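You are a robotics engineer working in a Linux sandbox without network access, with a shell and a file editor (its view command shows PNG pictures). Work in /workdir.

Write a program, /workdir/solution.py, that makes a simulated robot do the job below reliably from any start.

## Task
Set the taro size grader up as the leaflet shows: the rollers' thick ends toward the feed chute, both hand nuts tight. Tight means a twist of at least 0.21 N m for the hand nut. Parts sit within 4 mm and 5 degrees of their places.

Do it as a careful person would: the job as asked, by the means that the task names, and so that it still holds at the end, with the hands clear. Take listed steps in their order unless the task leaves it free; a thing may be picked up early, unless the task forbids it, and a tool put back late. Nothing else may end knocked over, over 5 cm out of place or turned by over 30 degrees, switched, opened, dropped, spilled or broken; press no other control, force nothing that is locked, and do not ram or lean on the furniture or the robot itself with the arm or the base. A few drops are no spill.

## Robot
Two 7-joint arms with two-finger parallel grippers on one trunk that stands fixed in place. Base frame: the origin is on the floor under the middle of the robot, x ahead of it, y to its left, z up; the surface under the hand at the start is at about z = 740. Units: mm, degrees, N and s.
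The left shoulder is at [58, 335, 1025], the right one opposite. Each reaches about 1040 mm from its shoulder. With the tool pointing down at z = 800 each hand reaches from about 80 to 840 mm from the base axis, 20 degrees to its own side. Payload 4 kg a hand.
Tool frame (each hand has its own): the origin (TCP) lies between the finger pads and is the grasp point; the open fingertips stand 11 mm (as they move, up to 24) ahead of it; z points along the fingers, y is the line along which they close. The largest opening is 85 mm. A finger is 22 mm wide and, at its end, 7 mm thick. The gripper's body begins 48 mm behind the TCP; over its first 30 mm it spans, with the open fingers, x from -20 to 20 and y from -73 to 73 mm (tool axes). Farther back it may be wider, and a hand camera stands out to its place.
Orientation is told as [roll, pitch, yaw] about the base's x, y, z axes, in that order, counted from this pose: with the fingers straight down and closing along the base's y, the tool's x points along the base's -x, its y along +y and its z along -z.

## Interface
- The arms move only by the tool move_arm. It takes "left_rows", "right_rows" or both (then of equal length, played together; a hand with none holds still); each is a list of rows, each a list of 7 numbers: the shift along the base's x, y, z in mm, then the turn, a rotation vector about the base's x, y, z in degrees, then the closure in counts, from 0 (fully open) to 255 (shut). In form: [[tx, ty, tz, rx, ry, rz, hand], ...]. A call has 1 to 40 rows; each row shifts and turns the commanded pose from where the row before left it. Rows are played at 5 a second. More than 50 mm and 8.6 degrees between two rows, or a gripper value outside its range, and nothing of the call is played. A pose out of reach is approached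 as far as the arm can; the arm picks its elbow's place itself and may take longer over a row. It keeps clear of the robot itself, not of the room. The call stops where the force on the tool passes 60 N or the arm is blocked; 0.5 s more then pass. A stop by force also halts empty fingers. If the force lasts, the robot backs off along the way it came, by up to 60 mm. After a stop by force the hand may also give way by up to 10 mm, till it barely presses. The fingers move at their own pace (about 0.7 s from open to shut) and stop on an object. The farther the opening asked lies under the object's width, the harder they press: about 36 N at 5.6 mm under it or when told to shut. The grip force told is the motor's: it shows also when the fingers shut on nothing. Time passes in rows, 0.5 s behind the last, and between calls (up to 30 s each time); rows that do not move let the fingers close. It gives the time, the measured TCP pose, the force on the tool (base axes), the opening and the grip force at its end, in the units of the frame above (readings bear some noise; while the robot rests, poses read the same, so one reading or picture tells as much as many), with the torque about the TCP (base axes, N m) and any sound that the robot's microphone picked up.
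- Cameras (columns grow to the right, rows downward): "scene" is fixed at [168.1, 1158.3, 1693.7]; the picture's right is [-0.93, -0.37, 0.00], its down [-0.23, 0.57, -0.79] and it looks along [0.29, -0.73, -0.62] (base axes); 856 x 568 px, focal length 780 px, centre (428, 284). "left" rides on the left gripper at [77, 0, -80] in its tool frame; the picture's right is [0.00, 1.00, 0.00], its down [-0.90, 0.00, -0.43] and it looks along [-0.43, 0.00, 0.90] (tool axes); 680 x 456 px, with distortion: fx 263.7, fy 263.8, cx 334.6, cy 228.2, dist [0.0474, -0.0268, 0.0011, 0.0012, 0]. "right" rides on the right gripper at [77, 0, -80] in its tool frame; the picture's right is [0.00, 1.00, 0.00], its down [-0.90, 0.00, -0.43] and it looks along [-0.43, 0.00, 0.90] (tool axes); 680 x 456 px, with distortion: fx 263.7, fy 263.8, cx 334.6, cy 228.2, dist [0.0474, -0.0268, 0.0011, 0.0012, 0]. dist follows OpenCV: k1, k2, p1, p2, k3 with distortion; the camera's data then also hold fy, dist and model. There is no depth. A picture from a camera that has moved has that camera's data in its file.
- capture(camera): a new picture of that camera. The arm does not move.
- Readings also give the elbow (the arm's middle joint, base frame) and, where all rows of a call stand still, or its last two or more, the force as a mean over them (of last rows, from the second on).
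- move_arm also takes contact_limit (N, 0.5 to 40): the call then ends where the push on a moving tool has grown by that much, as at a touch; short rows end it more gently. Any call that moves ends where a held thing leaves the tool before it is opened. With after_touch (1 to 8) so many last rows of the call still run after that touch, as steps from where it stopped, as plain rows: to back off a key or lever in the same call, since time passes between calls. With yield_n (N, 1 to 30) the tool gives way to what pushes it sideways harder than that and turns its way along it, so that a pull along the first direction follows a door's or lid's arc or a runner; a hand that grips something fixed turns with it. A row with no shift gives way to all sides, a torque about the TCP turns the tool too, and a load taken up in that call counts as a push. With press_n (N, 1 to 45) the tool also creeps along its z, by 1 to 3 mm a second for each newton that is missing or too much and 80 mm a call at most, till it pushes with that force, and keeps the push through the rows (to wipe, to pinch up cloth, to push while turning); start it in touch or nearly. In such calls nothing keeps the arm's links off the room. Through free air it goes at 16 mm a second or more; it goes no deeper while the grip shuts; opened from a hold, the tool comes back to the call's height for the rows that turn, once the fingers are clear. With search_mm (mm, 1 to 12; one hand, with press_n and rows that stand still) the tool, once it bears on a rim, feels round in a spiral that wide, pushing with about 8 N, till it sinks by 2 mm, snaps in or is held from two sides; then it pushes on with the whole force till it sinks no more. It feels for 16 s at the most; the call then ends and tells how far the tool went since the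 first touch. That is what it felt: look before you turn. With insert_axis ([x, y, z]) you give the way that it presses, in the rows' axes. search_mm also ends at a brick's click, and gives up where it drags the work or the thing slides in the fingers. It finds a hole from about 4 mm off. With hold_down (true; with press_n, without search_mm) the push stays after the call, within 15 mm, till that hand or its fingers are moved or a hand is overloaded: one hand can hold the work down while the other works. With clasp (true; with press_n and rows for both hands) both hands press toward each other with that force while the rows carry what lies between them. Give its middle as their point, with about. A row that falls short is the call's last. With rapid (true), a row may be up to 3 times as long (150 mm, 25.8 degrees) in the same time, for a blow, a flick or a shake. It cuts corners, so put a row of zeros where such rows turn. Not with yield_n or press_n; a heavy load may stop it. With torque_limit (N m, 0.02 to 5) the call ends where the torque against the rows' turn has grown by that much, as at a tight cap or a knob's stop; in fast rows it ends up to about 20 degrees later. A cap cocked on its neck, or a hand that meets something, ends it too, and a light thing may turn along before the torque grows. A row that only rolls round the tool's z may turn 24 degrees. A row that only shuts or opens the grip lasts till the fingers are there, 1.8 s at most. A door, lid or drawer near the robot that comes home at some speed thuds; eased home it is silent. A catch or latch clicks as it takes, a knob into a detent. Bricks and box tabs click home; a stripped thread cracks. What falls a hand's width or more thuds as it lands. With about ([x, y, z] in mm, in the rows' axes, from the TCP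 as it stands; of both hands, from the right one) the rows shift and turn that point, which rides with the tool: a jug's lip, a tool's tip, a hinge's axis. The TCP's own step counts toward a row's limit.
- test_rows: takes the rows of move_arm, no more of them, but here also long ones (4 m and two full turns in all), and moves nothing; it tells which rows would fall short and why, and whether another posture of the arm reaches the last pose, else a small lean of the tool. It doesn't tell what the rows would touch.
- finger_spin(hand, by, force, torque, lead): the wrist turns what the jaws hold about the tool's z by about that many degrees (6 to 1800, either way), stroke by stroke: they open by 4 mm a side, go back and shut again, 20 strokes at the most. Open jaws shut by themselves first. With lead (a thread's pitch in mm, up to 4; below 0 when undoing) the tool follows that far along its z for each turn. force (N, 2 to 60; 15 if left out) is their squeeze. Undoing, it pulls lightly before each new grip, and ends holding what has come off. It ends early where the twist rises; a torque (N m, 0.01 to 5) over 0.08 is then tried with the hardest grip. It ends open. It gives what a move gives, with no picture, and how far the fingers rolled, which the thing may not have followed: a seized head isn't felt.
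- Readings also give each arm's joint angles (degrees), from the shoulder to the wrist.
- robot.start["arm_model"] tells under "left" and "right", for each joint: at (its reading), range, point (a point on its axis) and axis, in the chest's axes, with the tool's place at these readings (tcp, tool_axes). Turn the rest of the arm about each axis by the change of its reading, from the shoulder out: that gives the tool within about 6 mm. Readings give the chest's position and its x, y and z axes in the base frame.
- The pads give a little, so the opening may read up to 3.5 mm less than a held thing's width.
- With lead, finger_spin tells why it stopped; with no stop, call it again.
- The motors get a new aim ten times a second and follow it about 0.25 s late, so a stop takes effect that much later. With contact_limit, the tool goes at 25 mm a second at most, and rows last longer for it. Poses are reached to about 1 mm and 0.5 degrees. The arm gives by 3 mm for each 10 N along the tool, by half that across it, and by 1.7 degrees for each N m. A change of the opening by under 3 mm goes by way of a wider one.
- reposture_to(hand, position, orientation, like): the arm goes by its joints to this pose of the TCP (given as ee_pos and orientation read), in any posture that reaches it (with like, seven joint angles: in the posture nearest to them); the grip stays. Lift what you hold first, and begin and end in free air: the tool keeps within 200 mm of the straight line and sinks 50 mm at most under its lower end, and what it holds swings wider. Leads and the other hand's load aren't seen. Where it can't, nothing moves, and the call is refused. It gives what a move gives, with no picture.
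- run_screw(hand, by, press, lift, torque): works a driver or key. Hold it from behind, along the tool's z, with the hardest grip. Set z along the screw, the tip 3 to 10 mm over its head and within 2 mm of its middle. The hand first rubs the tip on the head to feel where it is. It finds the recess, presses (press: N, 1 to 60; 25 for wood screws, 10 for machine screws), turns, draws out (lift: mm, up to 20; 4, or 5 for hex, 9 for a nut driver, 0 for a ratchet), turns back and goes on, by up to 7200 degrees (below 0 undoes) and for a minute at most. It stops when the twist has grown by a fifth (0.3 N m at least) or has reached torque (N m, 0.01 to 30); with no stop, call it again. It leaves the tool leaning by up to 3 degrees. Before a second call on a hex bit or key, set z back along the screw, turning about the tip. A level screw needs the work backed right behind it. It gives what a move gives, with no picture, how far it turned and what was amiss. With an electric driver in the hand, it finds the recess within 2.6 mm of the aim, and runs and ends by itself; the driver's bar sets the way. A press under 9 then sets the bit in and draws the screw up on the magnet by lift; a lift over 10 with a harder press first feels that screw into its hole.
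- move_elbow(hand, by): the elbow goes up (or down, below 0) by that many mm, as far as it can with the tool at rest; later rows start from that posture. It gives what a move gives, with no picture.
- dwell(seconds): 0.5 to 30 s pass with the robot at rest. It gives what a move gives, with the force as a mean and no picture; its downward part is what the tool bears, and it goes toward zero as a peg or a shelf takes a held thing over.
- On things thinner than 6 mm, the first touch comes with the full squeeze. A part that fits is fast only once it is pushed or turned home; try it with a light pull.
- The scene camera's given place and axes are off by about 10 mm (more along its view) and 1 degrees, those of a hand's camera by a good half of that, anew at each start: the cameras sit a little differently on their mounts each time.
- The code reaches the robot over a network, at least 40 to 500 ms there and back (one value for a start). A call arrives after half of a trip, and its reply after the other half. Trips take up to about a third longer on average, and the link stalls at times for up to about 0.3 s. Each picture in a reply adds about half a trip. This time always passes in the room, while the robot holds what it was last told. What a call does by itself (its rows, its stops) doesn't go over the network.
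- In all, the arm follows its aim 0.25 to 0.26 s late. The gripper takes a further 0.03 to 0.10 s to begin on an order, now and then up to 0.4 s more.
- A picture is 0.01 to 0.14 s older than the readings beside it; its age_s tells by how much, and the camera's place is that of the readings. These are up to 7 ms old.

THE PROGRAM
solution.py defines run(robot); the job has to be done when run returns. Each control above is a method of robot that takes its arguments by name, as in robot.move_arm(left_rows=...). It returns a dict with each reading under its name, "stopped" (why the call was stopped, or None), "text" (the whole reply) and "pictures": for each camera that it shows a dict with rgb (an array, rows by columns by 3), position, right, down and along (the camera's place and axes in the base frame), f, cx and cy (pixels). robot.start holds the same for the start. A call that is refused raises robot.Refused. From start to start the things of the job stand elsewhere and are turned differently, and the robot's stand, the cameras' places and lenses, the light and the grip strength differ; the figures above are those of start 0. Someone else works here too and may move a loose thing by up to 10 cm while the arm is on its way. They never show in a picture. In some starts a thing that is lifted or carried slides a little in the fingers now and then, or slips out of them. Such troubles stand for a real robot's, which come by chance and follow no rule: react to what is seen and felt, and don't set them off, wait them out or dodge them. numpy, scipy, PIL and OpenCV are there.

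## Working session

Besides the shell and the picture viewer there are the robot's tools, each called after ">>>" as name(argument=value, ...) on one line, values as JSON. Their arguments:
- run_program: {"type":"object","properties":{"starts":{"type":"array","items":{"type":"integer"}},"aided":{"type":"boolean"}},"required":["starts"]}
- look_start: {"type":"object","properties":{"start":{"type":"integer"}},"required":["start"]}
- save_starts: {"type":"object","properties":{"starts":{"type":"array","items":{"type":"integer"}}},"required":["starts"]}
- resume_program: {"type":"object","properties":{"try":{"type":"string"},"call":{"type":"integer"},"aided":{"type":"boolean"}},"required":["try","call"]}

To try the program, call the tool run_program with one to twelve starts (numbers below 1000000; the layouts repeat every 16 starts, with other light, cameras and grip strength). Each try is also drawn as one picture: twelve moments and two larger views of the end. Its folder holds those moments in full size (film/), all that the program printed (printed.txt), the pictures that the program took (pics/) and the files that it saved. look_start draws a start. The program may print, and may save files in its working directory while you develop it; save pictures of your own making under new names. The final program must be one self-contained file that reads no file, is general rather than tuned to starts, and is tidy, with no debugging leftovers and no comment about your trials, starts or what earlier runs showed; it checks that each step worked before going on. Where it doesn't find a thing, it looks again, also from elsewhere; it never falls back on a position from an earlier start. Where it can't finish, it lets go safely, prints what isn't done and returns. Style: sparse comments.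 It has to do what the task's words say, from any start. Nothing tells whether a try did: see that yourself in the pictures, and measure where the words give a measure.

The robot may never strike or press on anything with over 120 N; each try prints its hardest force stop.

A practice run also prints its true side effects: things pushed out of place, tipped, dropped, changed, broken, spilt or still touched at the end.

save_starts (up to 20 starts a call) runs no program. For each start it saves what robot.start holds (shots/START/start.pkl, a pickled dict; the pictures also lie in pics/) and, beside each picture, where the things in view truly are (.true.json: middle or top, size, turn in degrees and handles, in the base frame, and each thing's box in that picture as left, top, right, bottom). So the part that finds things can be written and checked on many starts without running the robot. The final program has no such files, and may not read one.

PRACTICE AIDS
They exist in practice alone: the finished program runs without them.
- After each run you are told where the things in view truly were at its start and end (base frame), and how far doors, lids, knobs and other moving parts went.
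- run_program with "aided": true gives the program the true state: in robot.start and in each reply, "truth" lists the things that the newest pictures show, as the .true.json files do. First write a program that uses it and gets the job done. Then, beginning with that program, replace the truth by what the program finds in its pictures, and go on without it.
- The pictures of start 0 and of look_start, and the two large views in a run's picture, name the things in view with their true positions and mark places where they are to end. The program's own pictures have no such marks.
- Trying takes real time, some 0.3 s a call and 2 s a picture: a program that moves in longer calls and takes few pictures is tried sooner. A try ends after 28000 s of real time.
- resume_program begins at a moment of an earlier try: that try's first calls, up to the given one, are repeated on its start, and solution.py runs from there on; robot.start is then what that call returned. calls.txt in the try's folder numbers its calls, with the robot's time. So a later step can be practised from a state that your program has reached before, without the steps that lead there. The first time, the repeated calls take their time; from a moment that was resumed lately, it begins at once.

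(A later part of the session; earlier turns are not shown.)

View /workdir/runs/003_start14/pics/000_scene.png

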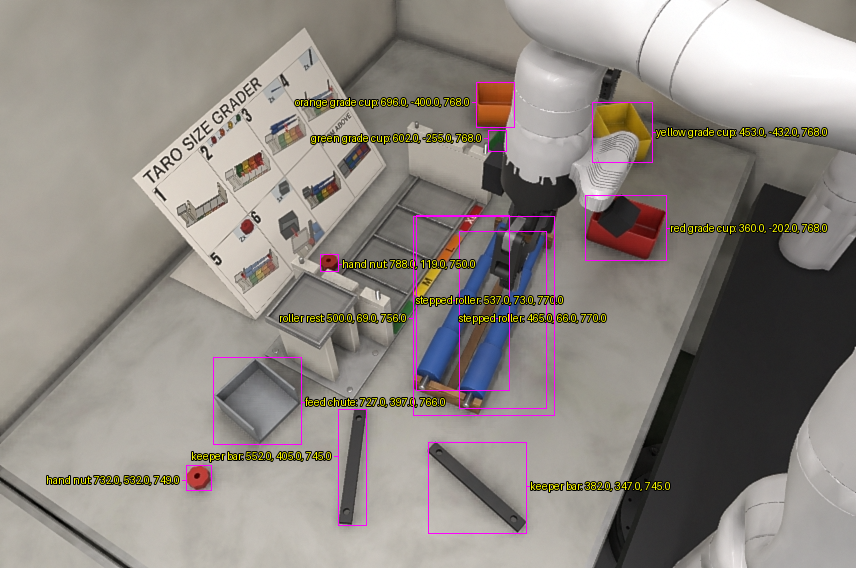

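View /workdir/shots/17/pics/000_scene.png

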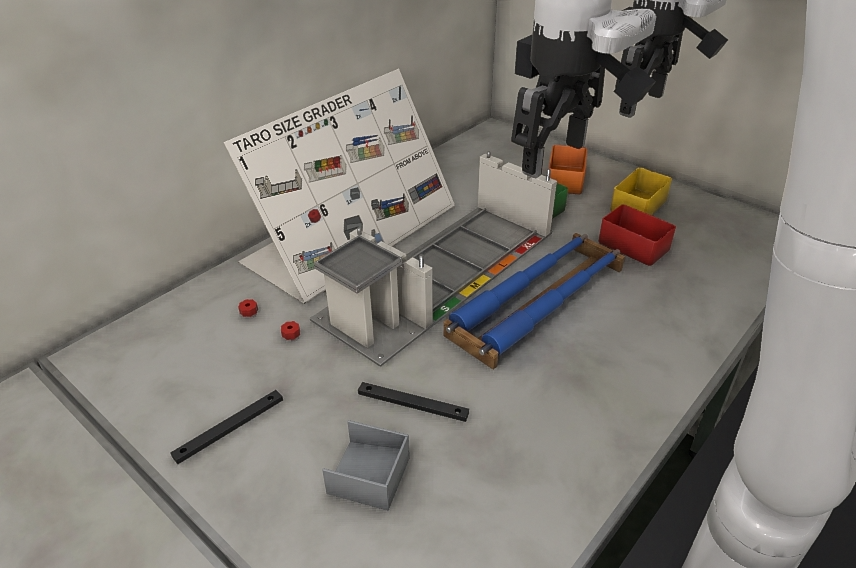

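```bash
cd /workdir; mkdir -p dev; cat > dev/base.py <<'E'
import numpy as np, cv2, pickle
from scipy.spatial.transform import Rotation as Rot
R0=np.diag([-1.,1.,-1.])
def rot(o): return Rot.from_euler('xyz',o,degrees=True).as_matrix()@R0
class X:
    def __init__(s,robot):
        s.r=robot; s.last=robot.start; s.g={'left':0,'right':0}; s.n=0
    def pose(s,h): return np.array(s.last[h+'_ee_pos']), rot(s.last[h+'_orientation'])
    def go(s,h,p,o=None,g=None,step=45,**k):
        p0,Ra=s.pose(h)
        Rb=Ra if o is None else rot(o)
        if g is not None: s.g[h]=g
        d=np.array(p,float)-p0; rv=Rot.from_matrix(Rb@Ra.T).as_rotvec(degrees=True)
        n=int(max(1,np.ceil(np.linalg.norm(d)/step),np.ceil(np.linalg.norm(rv)/8)))
        rows=[list(d/n)+list(rv/n)+[s.g[h]]]*n
        s.last=s.r.move_arm(**{h+'_rows':rows},**k)
        print('go',h,np.round(p,1),o,'->',s.last[h+'_ee_pos'],s.last[h+'_orientation'],s.last['stopped'],s.last[h+'_ft_force'],s.last[h+'_grip_width'],list(s.last.get('pictures',{})))
        return s.last
    def cap(s,h):
        r=s.r.capture(camera=h); return r
E
cat dev/base.py > solution.py; cat >> solution.py <<'E'
def run(robot):
    x=X(robot)
    print(robot.start.get('truth'))
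    r=x.go('right',[400,-350,1100],[0,0,0]); print(r['text']); print(r.keys())
    r=x.cap('right'); print(r['text']); print(r.keys())
    for p,o in [([700,190,1000],[0,-25,0]),([720,100,1000],[0,-25,0]),([720,0,1000],[0,-25,0]),([720,-50,1000],[0,-25,0]),
                ([700,-60,980],[0,0,0]),([700,60,980],[0,0,0]),([700,220,980],[0,0,0]),([700,300,980],[0,0,0]),([640,300,980],[0,-20,0]),([560,220,950],[0,-20,0]),([560,-120,950],[0,-20,0]),([500,60,1000],[0,0,0])]:
        x.go('left',p,o); x.cap('left')
    x.cap('scene')
E
```

```text
(no output)
```

>>> run_program(starts=[0], aided=true)

```text
start 0: the program ran to its end; ended at 25 s after 27 calls; force stops 0; side effects: none; picture: runs/004_start0/film.png
truly, at the start (base frame, mm): green grade cup middle [775.0, -267.0, 768.0], turned -150.0 degrees; yellow grade cup middle [556.0, -425.0, 768.0], turned 127.0 degrees; orange grade cup middle [795.0, -438.0, 768.0], turned -19.0 degrees; red grade cup middle [581.0, -241.0, 768.0], turned 68.0 degrees; stepped roller middle [484.0, 43.0, 770.0], turned -87.0 degrees; keeper bar middle [393.0, 346.0, 745.0], turned 72.0 degrees; stepped roller middle [556.0, 46.0, 770.0], turned -87.0 degrees; keeper bar middle [643.0, 523.0, 745.0], turned 64.0 degrees; feed chute middle [688.0, 382.0, 766.0], turned -159.0 degrees; hand nut middle [355.0, 126.0, 749.0], turned -1.0 degrees; hand nut middle [405.0, 20.0, 749.0], turned 142.0 degrees; roller rest middle [519.0, 44.0, 756.0], turned -87.0 degrees
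truly, at the end (base frame, mm): green grade cup middle [775.0, -267.0, 768.0], turned -150.0 degrees; yellow grade cup middle [556.0, -425.0, 768.0], turned 127.0 degrees; orange grade cup middle [795.0, -438.0, 768.0], turned -19.0 degrees; red grade cup middle [581.0, -241.0, 768.0], turned 68.0 degrees; stepped roller middle [484.0, 43.0, 770.0], turned -87.0 degrees; keeper bar middle [393.0, 346.0, 745.0], turned 72.0 degrees; stepped roller middle [556.0, 46.0, 770.0], turned -87.0 degrees; keeper bar middle [643.0, 523.0, 745.0], turned 64.0 degrees; feed chute middle [688.0, 382.0, 766.0], turned -159.0 degrees; hand nut middle [355.0, 126.0, 749.0], turned -1.0 degrees; hand nut middle [405.0, 20.0, 749.0], turned 142.0 degrees; roller rest middle [519.0, 44.0, 756.0], turned -87.0 degrees; leaflet middle [914.0, 47.0, 873.0], turned -95.0 degrees
256.3, 1045.8]
left_orientation: [0.0, 0.0, 0.1]
left_ft_force: [0.2, 0.3, 0.5]
left_torque: [-0.02, 0.0, 0.0]
left_grip_width: 85.3
left_grip_force: 0.1
left_joint angles: [-22.2, 22.9, -47.1, 85.7, 16.8, 78.8, 154.0]
left_elbow: [204.6, 396.6, 1416.1]
right_ee_pos: [400.9, -347.6, 1099.7]
right_orientation: [0.1, -0.1, 0.1]
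right_ft_force: [-0.6, 0.3, 0.3]
right_torque: [0.03, -0.01, 0.03]
right_grip_width: 85.4
right_grip_force: 0.1
right_joint angles: [-51.5, 8.6, -55.7, 91.2, 7.0, 83.9, 175.4]
right_elbow: [90.2, -378.9, 1445.8]
right joints allow a turn about the tool's z of: [350.0, 0.0]
chest position: [-0.0, -0.0, 1024.7]
chest axes: [[1.0, 0.0, 0.0], [0.0, 1.0, 0.0], [0.0, 0.0, 1.0]]
dict_keys(['stopped', 'text', 't', 'left_ee_pos', 'left_orientation', 'left_ft_force', 'left_torque', 'left_grip_width', 'left_grip_force', 'left_joint angles', 'left_elbow', 'right_ee_pos', 'right_orientation', 'right_ft_force', 'right_torque', 'right_grip_width', 'right_grip_force', 'right_joint angles', 'right_elbow', "right joints allow a turn about the tool's z of", 'chest position', 'chest axes', 'truth', 'pictures'])
taken
dict_keys(['stopped', 'text', 'taken', 'truth', 'pictures'])
go left [ 700  190 1000] [0, -25, 0] -> [700.1, 191.4, 1001.0] [0.0, -24.8, 0.1] None [0.0, 0.6, -0.6] 85.3 []
go left [ 720  100 1000] [0, -25, 0] -> [720.6, 97.6, 998.2] [0.0, -25.2, 0.0] None [-0.5, -0.2, 0.1] 85.3 []
go left [ 720    0 1000] [0, -25, 0] -> [720.3, 1.0, 1001.3] [0.1, -24.9, -0.1] None [-0.6, 0.1, -1.5] 85.3 []
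go left [ 720  -50 1000] [0, -25, 0] -> [720.6, -49.4, 1000.8] [0.0, -25.0, -0.1] None [0.7, 0.3, 0.1] 85.3 []
go left [700 -60 980] [0, 0, 0] -> [711.2, -53.7, 991.7] [0.0, -15.6, -0.2] None [0.2, -0.6, 0.5] 85.3 []
go left [700  60 980] [0, 0, 0] -> [698.0, 41.2, 978.2] [-0.2, -2.8, 0.1] None [0.4, 0.3, -0.3] 85.3 []
go left [700 220 980] [0, 0, 0] -> [700.4, 222.2, 983.3] [-0.2, -0.3, -0.1] None [-0.2, 0.2, -0.7] 85.3 []
go left [700 300 980] [0, 0, 0] -> [702.2, 296.9, 978.5] [0.1, 0.2, 0.1] None [0.5, 0.1, -0.3] 85.3 []
go left [640 300 980] [0, -20, 0] -> [639.2, 301.0, 979.1] [0.1, -20.1, 0.3] None [-0.3, 1.1, -0.6] 85.3 []
go left [560 220 950] [0, -20, 0] -> [560.8, 220.5, 949.0] [0.0, -20.0, -0.2] None [0.4, -0.2, 0.3] 85.3 []
go left [ 560 -120  950] [0, -20, 0] -> [561.5, -118.2, 955.2] [-0.1, -19.9, -0.1] None [0.6, -0.4, -0.2] 85.3 []
go left [ 500   60 1000] [0, 0, 0] -> [498.8, 58.5, 998.7] [-0.2, -0.2, -0.2] None [-0.6, -0.1, 0.8] 85.3 []
```

```bash
cd /workdir; ls runs/004_start0 runs/004_start0/pics; cat runs/004_start0/calls.txt | cut -c1-250; head -c 3000 runs/004_start0/printed.txt; cat runs/004_start0/pics/004_left.json
```

```text
runs/004_start0:
calls.txt
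film
film.png
pics
printed.txt
solution.py

runs/004_start0/pics:
000_left.json
000_left.png
000_right.json
000_right.png
000_scene.json
000_scene.png
002_right.json
002_right.png
004_left.json
004_left.png
007_left.json
007_left.png
009_left.json
009_left.png
011_left.json
011_left.png
013_left.json
013_left.png
016_left.json
016_left.png
018_left.json
018_left.png
020_left.json
020_left.png
022_left.json
022_left.png
025_left.json
025_left.png
027_left.json
027_left.png
029_left.json
029_left.png
030_scene.json
030_scene.png
1 1.9 s move_arm
2 2.0 s capture
3 4.6 s move_arm
4 4.7 s capture
5 6.7 s move_arm
6 6.8 s capture
7 8.2 s move_arm
8 8.2 s capture
9 10.1 s move_arm
10 10.2 s capture
11 11.6 s move_arm
12 11.7 s capture
13 13.9 s move_arm
14 14.0 s capture
15 15.7 s move_arm
16 15.8 s capture
17 17.0 s move_arm
18 17.1 s capture
19 18.6 s move_arm
20 18.6 s capture
21 20.0 s move_arm
22 20.1 s capture
23 23.1 s move_arm
24 23.2 s capture
25 24.8 s move_arm
26 24.9 s capture
27 25.0 s capture
[{'name': 'green grade cup', 'centre': [775.0, -267.0, 768.0], 'size': [78.0, 118.0, 56.0], 'yaw': -150.0, 'tilt': 0, 'foot_top_z': [740.0, 796.0]}, {'name': 'yellow grade cup', 'centre': [556.0, -425.0, 768.0], 'size': [78.0, 118.0, 56.0], 'yaw': 127.0, 'tilt': 0, 'foot_top_z': [740.0, 796.0]}, {'name': 'orange grade cup', 'centre': [795.0, -438.0, 768.0], 'size': [78.0, 118.0, 56.0], 'yaw': -19.0, 'tilt': 0, 'foot_top_z': [740.0, 796.0]}, {'name': 'red grade cup', 'centre': [581.0, -241.0, 768.0], 'size': [78.0, 118.0, 56.0], 'yaw': 68.0, 'tilt': 0, 'foot_top_z': [740.0, 796.0]}, {'name': 'stepped roller', 'centre': [484.0, 43.0, 770.0], 'size': [380.0, 40.0, 40.0], 'yaw': -87.0, 'tilt': 9, 'foot_top_z': [747.0, 793.0]}, {'name': 'keeper bar', 'centre': [393.0, 346.0, 745.0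], 'size': [18.0, 170.0, 10.0], 'yaw': 72.0, 'tilt': 0, 'foot_top_z': [740.0, 750.0]}, {'name': 'stepped roller', 'centre': [556.0, 46.0, 770.0], 'size': [380.0, 40.0, 40.0], 'yaw': -87.0, 'tilt': 9, 'foot_top_z': [747.0, 793.0]}, {'name': 'keeper bar', 'centre': [643.0, 523.0, 745.0], 'size': [18.0, 170.0, 10.0], 'yaw': 64.0, 'tilt': 0, 'foot_top_z': [740.0, 750.0]}, {'name': 'feed chute', 'centre': [688.0, 382.0, 766.0], 'size': [87.0, 85.0, 52.0], 'yaw': -159.0, 'tilt': 0, 'foot_top_z': [740.0, 792.0]}, {'name': 'hand nut', 'centre': [355.0, 126.0, 749.0], 'size': [32.0, 32.0, 19.0], 'yaw': -1.0, 'tilt': 0, 'foot_top_z': [740.0, 759.0]}, {'name': 'hand nut', 'centre': [405.0, 20.0, 749.0], 'size': [32.0, 32.0, 19.0], 'yaw': 142.0, 'tilt': 0, 'foot_top_z': [740.0, 759.0]}, {'name': 'roller rest', 'centre': [519.0, 44.0, 756.0], 'size': [364.0, 110.0, 33.0], 'yaw': -87.0, 'tilt': 0, 'foot_top_z': [740.0, 773.0]}]
go right [ 400 -350 1100] [0, 0, 0] -> [400.9, -347.6, 1099.7] [0.1, -0.1, 0.1] None [-0.6, 0.3, 0.3] 85.4 []
t: 1.9
left_ee_pos: [479.3, 256.3, 1045.8]
left_orientation: [0.0, 0.0, 0.1]
left_ft_force: [0.2, 0.3, 0.5]
left_torque: [-0.02, 0.0, 0.0]
left_grip_width: 85.3
left_grip_force: 0.1
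left_joint angles: [-22.2, 22.9, -47.1, 85.7, 16.8, 78.8, 154.0]
left_elbow: [204.6, 396.6, 1416.1]
right_ee_pos: [400.9, -347.6, 1099.7]
right_orientation: [0.1, -0.1, 0.1]
right_ft_force: [-0.6, 0.3, 0.3]
right_torque: [0.03, -0.01, 0.03]
right_grip_width: 85.4
right_grip_force: 0.1
right_joint angles: [-51.5, 8.6, -55.7, 91.2, 7.0, 83.9, 175.4]
right_elbow: [90.2, -378.9, 1445.8]
right joints allow a turn about the tool's z of: [350.0, 0.0]
chest position: [-0.0, -0.0, 1024.7]
chest axes: [[1.0, 0.0, 0.0], [0.0, 1.0, 0.0], [0.0, 0.0, 1.0]]
dict_keys(['stopped', 'text', 't', 'left_ee_pos', 'left_orientation', 'left_ft_force', 'left_torque', 'left_grip_width', 'left_grip_force', 'left_joint angles', 'left_elbow', 'right_ee_pos', 'right_orientation', 'right_ft_force', 'right_torque', 'right_grip_width', 'right_grip_force', 'right_joint angles', 'right_elbow', "right joints allow a turn about the tool's z of", 'chest position', 'chest axes', 'truth', 'pictures'])
taken
dict_keys([{"position": [595.7, 192.2, 1041.8], "right": [-0.0006, 1.0, -0.0012], "down": [0.6398, 0.0013, 0.7685], "along": [0.7685, -0.0002, -0.6398], "f": 263.7, "cx": 334.6, "cy": 228.2, "fy": 263.8, "dist": [0.0474, -0.0268, 0.0011, 0.0012, 0], "model": "radial", "age_s": 0.044}
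```

```bash
cd /workdir; cat > dev/mont.py <<'E'
import sys
from PIL import Image, ImageDraw
def mont(files,out,cols=2,scale=1.0,rot=False):
    ims=[Image.open(f).convert('RGB') for f in files]
    if rot: ims=[i.rotate(180) for i in ims]
    w=int(max(i.width for i in ims)*scale); h=int(max(i.height for i in ims)*scale)
    W=Image.new('RGB',(w*cols,h*((len(ims)+cols-1)//cols)))
    for k,(i,f) in enumerate(zip(ims,files)):
        i=i.resize((int(i.width*scale),int(i.height*scale)),Image.LANCZOS)
        ImageDraw.Draw(i).text((4,4),'/'.join(f.split('/')[-3:]),fill=(255,255,0))
        W.paste(i,((k%cols)*w,(k//cols)*h))
    W.save(out)
if __name__=='__main__':
    mont(sys.argv[5:],sys.argv[1],int(sys.argv[2]),float(sys.argv[3]),sys.argv[4]=='r')
E
P=runs/004_start0/pics; python3 dev/mont.py /tmp/a.png 2 1.4 r $P/004_left.png $P/007_left.png $P/009_left.png $P/011_left.png;  python3 dev/mont.py /tmp/b.png 2 1.4 r $P/016_left.png $P/018_left.png $P/025_left.png $P/027_left.png
```

```text
(no output)
```

View /tmp/a.png

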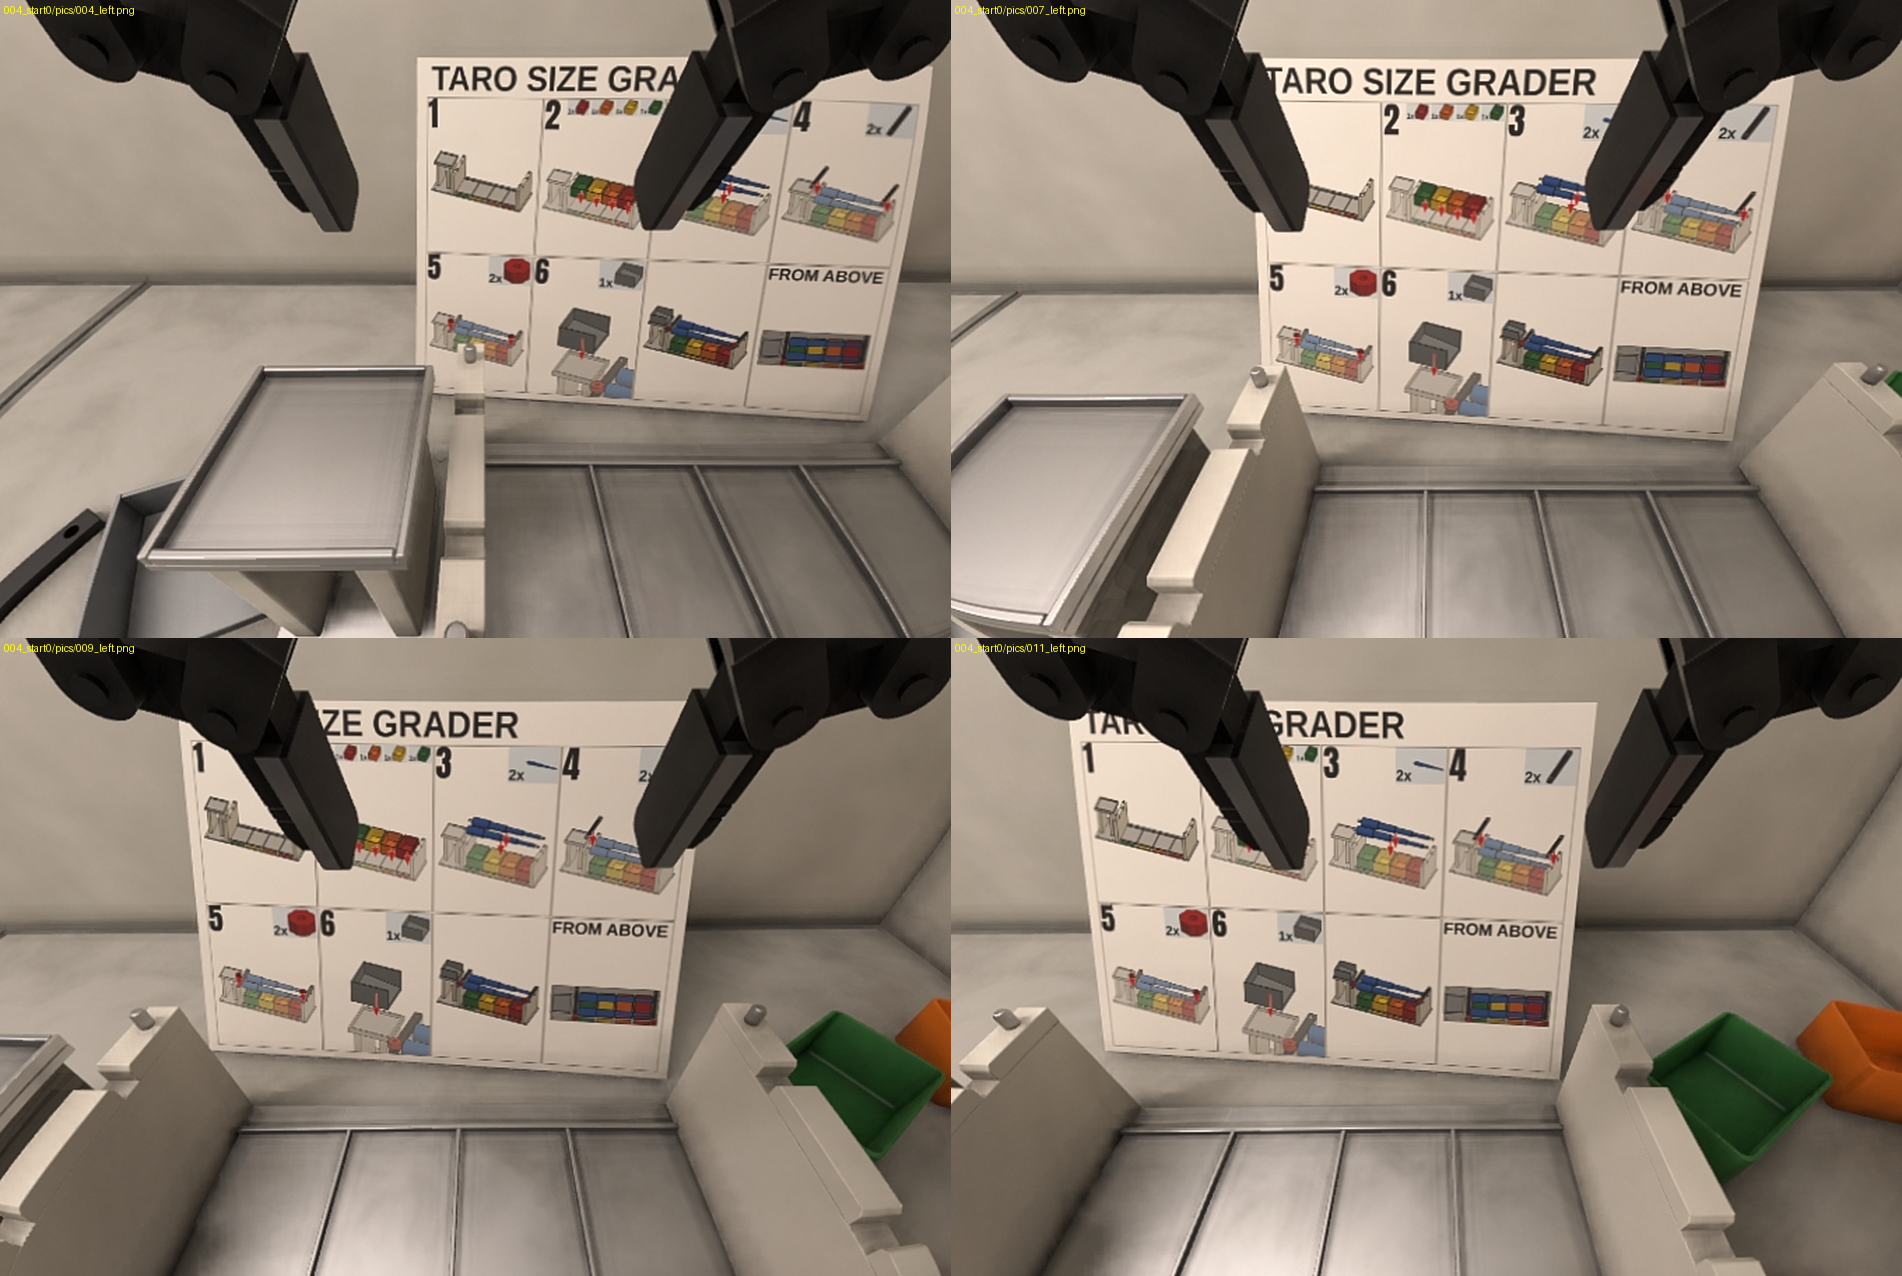

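View /tmp/b.png

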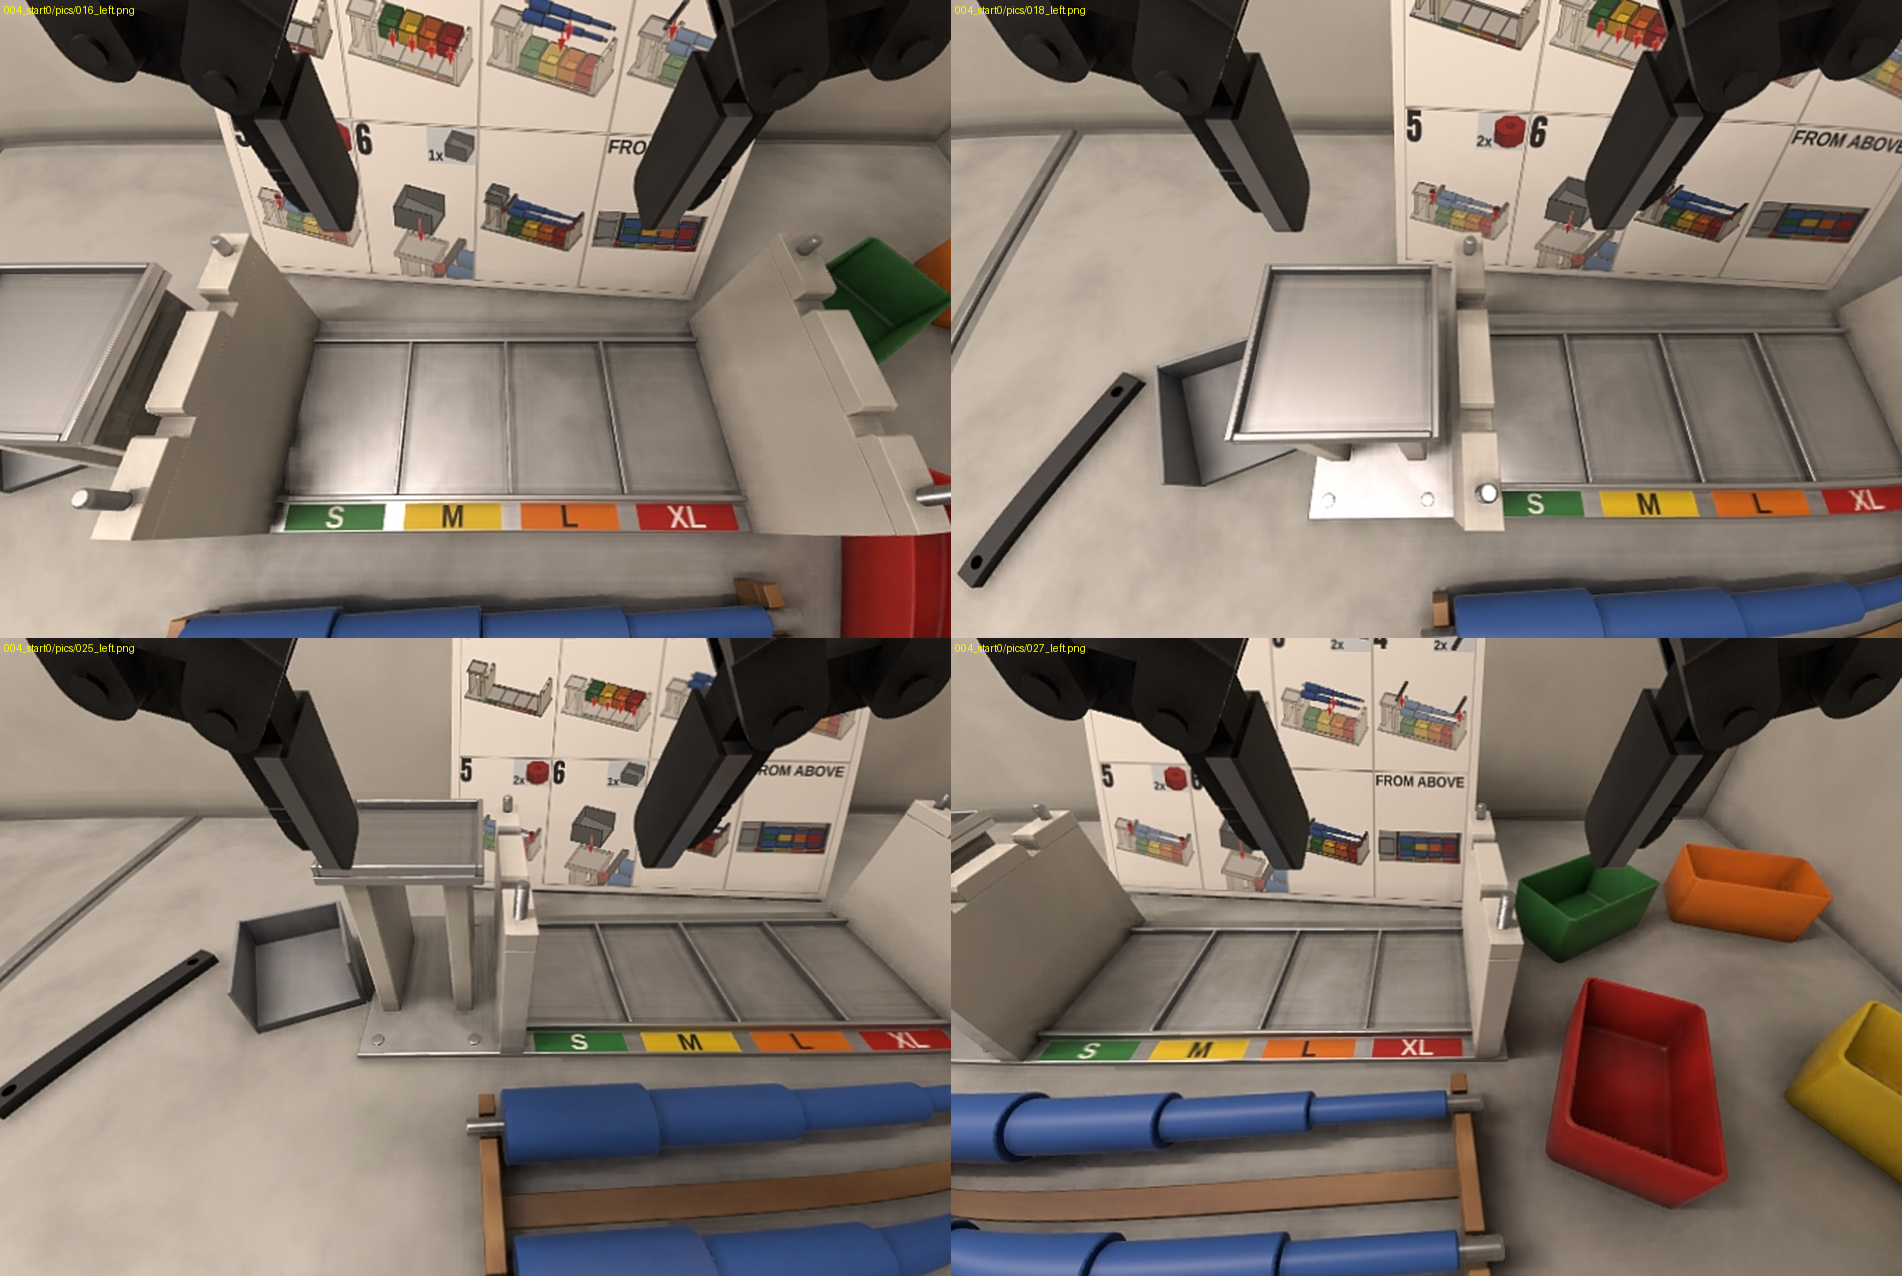

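```bash
cd /workdir; cat > dev/base.py <<'E'
import numpy as np, cv2, pickle
from scipy.spatial.transform import Rotation as Rot
R0=np.diag([-1.,1.,-1.])
def rot(o): return Rot.from_euler('xyz',o,degrees=True).as_matrix()@R0
class X:
    def __init__(s,robot):
        s.r=robot; s.last=robot.start; s.g={'left':0,'right':0}; s.n=0
        s.o={h:np.array(s.last[h+'_orientation']) for h in s.g}; s.shots=[]
    def pose(s,h): return np.array(s.last[h+'_ee_pos']), rot(s.last[h+'_orientation'])
    def go(s,h,p,o=None,g=None,step=45,rest=2,**k):
        p0,Ra=s.pose(h)
        o=s.o[h] if o is None else np.array(o,float)
        if g is not None: s.g[h]=g
        d=np.array(p,float)-p0
        n=int(max(1,np.ceil(np.linalg.norm(d)/step),np.ceil(np.linalg.norm(o-s.o[h])/7)))
        rows=[]
        for i in range(1,n+1):
            Rb=rot(s.o[h]+(o-s.o[h])*i/n)
            rows.append(list(d/n)+list(Rot.from_matrix(Rb@Ra.T).as_rotvec(degrees=True))+[s.g[h]]); Ra=Rb
        rows+=[[0]*6+[s.g[h]]]*rest
        s.o[h]=o
        for i in range(0,len(rows),40):
            s.last=s.r.move_arm(**{h+'_rows':rows[i:i+40]},**k)
        print('go',h,np.round(p,1),o,'->',s.last[h+'_ee_pos'],s.last[h+'_orientation'],s.last['stopped'],s.last[h+'_ft_force'],s.last[h+'_grip_width'],s.last[h+'_joint angles'],[l for l in s.last['text'].split('\n') if not l.startswith(('left_','right_','t:','chest'))])
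        return s.last
    def cap(s,h,tag=''):
        r=s.r.capture(camera=h)
        if h!='scene': s.shots.append(dict(hand=h,tag=tag,pic=r['pictures'][h],pos=s.last[h+'_ee_pos'],ori=s.last[h+'_orientation'],w=s.last[h+'_grip_width'],truth=r.get('truth')))
        return r
    def save(s): pickle.dump(s.shots,open('shots.pkl','wb'))
E
cat dev/base.py > solution.py; cat >> solution.py <<'E'
def run(robot):
    x=X(robot)
    x.go('right',[350,-300,1100],[0,0,-20])
    for p,o in [([700,60,1000],[0,-35,0]),([830,60,890],[0,-35,0]),([835,0,890],[0,-35,0]),([835,-30,960],[0,-35,0]),([840,60,960],[0,-35,0]),([700,60,1000],[0,-35,0])]:
        x.go('left',p,o); x.cap('left','leaflet')
    for p,o in [([660,60,960],[0,0,0]),([690,200,950],[0,0,0]),([680,120,950],[0,0,45]),([660,200,950],[0,0,90]),([670,60,950],[0,0,90]),([680,250,960],[0,0,135]),([640,200,950],[0,0,180]),([640,50,950],[0,0,180]),
                ([660,120,950],[0,0,225]),([680,200,950],[0,0,270]),([680,60,950],[0,0,270]),([680,330,950],[0,0,270]),([680,230,960],[0,-25,270]),([680,230,960],[0,25,270]),([680,230,960],[25,0,270]),([640,230,960],[-20,0,270])]:
        x.go('left',p,o); x.cap('left','frame')
    for p,o in [([690,420,960],[0,0,270]),([690,420,860],[0,0,270]),([660,420,860],[0,0,200]),([660,440,860],[0,0,130]),([690,440,860],[0,0,60])]:
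        x.go('left',p,o); x.cap('left','chute')
    for p,o in [([393,346,860],[0,0,72]),([393,346,800],[0,0,72]),([393,346,800],[0,0,162]),([355,126,850],[0,0,162]),([355,126,780],[0,0,162]),([355,126,780],[0,0,72]),([355,126,780],[0,0,0]),([355,126,900],[0,0,0]),([520,200,850],[0,0,0]),([520,50,850],[0,0,0]),([520,-120,850],[0,0,0])]:
        x.go('left',p,o); x.cap('left','parts')
    x.go('left',[400,250,1000],[0,0,20])
    for d in [0.5,0.5,0.5,0.5,-0.5,-0.5,-0.5,-0.5,0,0]:
        r=robot.move_arm(left_rows=[[d,d,d,0,0,d/5,0]]); print(d,r['t'],r['left_ee_pos'],r['left_orientation'])
    for g in [50,100,150,180,200,220,230,255,0]:
        x.go('left',[400,250,1000],[0,0,20],g=g,rest=4); x.cap('left','fingers')
    x.go('left',[300,450,1100],[0,0,40])
    for p,o in [([690,-160,960],[0,0,0]),([680,-100,950],[0,0,-45]),([670,-160,950],[0,0,-90]),([640,-160,950],[0,0,-180]),([640,-50,950],[0,0,-180]),([670,-160,950],[0,0,-270]),([660,-40,950],[0,0,-270]),([560,-400,950],[0,0,-270]),([560,-400,850],[0,0,-233]),([560,-400,850],[0,0,-143]),([560,-400,850],[0,0,-53])]:
        x.go('right',p,o); x.cap('right','frame')
    x.save()
E
```

```text
(no output)
```

>>> run_program(starts=[0], aided=true)

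```text
start 0: the program ran to its end; ended at 151 s after 129 calls; force stops 0; side effects: none; picture: runs/005_start0/film.png
truly, at the start (base frame, mm): green grade cup middle [775.0, -267.0, 768.0], turned -150.0 degrees; yellow grade cup middle [556.0, -425.0, 768.0], turned 127.0 degrees; orange grade cup middle [795.0, -438.0, 768.0], turned -19.0 degrees; red grade cup middle [581.0, -241.0, 768.0], turned 68.0 degrees; stepped roller middle [484.0, 43.0, 770.0], turned -87.0 degrees; keeper bar middle [393.0, 346.0, 745.0], turned 72.0 degrees; stepped roller middle [556.0, 46.0, 770.0], turned -87.0 degrees; keeper bar middle [643.0, 523.0, 745.0], turned 64.0 degrees; feed chute middle [688.0, 382.0, 766.0], turned -159.0 degrees; hand nut middle [355.0, 126.0, 749.0], turned -1.0 degrees; hand nut middle [405.0, 20.0, 749.0], turned 142.0 degrees; roller rest middle [519.0, 44.0, 756.0], turned -87.0 degrees
truly, at the end (base frame, mm): green grade cup middle [775.0, -267.0, 768.0], turned -150.0 degrees; yellow grade cup middle [556.0, -425.0, 768.0], turned 127.0 degrees; orange grade cup middle [795.0, -438.0, 768.0], turned -19.0 degrees; red grade cup middle [581.0, -241.0, 768.0], turned 68.0 degrees; stepped roller middle [484.0, 43.0, 770.0], turned -87.0 degrees; keeper bar middle [393.0, 346.0, 745.0], turned 72.0 degrees; stepped roller middle [556.0, 46.0, 770.0], turned -87.0 degrees; keeper bar middle [643.0, 523.0, 745.0], turned 64.0 degrees; feed chute middle [749.0, 414.0, 766.0], turned -158.0 degrees; hand nut middle [355.0, 126.0, 749.0], turned -1.0 degrees; hand nut middle [405.0, 20.0, 749.0], turned 142.0 degrees
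] [0.0, 0.0, 0.0] None [-0.5, 0.2, -0.4] 85.4 [5.6, 56.3, -33.5, 37.7, 27.4, 90.8, 154.6] ["right joints allow a turn about the tool's z of: [350.0, -20.0]"]
go right [ 680 -100  950] [  0.   0. -45.] -> [680.6, -100.7, 950.8] [-0.2, 0.0, -44.8] None [0.2, -0.3, 0.6] 85.4 [13.8, 57.8, -25.5, 33.5, 21.4, 91.5, 107.6] ["right joints allow a turn about the tool's z of: [300.0, -70.0]"]
go right [ 670 -160  950] [  0.   0. -90.] -> [671.1, -159.5, 950.5] [0.3, 0.2, -90.0] None [0.1, -0.8, -0.1] 85.4 [8.9, 51.0, -18.5, 46.7, 14.3, 83.7, 67.7] ["right joints allow a turn about the tool's z of: [260.0, -120.0]"]
go right [ 640 -160  950] [   0.    0. -180.] -> [639.5, -158.8, 949.9] [-0.1, -0.1, 180.0] None [0.5, 0.2, 0.2] 85.4 [16.4, 44.8, 0.2, 56.9, -0.2, 78.3, -16.2] ["right joints allow a turn about the tool's z of: [180.0, -210.0]"]
go right [640 -50 950] [   0.    0. -180.] -> [639.4, -51.3, 950.9] [0.0, -0.1, -180.0] None [-0.3, 0.0, 0.3] 85.4 [25.7, 51.7, 0.5, 43.0, -0.4, 85.4, -25.3] ["right joints allow a turn about the tool's z of: [160.0, -220.0]"]
go right [ 670 -160  950] [   0.    0. -270.] -> [670.1, -160.2, 949.1] [0.0, 0.0, 90.1] None [0.0, 0.0, 0.3] 85.4 [22.0, 50.0, 18.0, 47.7, -13.8, 83.9, -98.6] ["right joints allow a turn about the tool's z of: [80.0, -300.0]"]
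go right [660 -40 950] [   0.    0. -270.] -> [658.9, -40.6, 948.2] [0.0, 0.1, 89.9] None [-0.6, 0.5, 0.0] 85.4 [30.4, 56.6, 17.9, 33.9, -14.8, 90.8, -110.7] ["right joints allow a turn about the tool's z of: [70.0, -300.0]"]
go right [ 560 -400  950] [   0.    0. -270.] -> [558.1, -398.1, 949.1] [-0.1, 0.1, 89.9] None [-0.1, 0.8, 0.4] 85.4 [4.5, 31.3, 20.1, 83.8, -11.2, 66.8, -72.8] ["right joints allow a turn about the tool's z of: [140.0, -300.0]"]
go right [ 560 -400  850] [   0.    0. -233.] -> [563.7, -400.9, 852.6] [0.0, -0.2, 126.9] None [-0.4, -0.2, 0.0] 85.4 [-2.5, 38.4, 9.3, 89.7, -7.5, 52.7, -38.7] ["right joints allow a turn about the tool's z of: [180.0, -270.0]"]
go right [ 560 -400  850] [   0.    0. -143.] -> [559.6, -398.9, 848.6] [-0.1, 0.2, -142.8] None [0.1, -0.1, 0.2] 85.4 [-18.0, 39.5, -16.1, 90.4, 12.7, 51.9, 34.8] ["right joints allow a turn about the tool's z of: [270.0, -180.0]"]
go right [ 560 -400  850] [  0.   0. -53.] -> [559.9, -397.9, 852.5] [0.4, -0.4, -52.6] None [0.3, 0.0, 0.0] 85.4 [-30.9, 44.1, -39.1, 90.2, 31.7, 56.6, 109.5] ["right joints allow a turn about the tool's z of: [360.0, -90.0]", 'the right upper arm leant on something, up to 19 N']
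```

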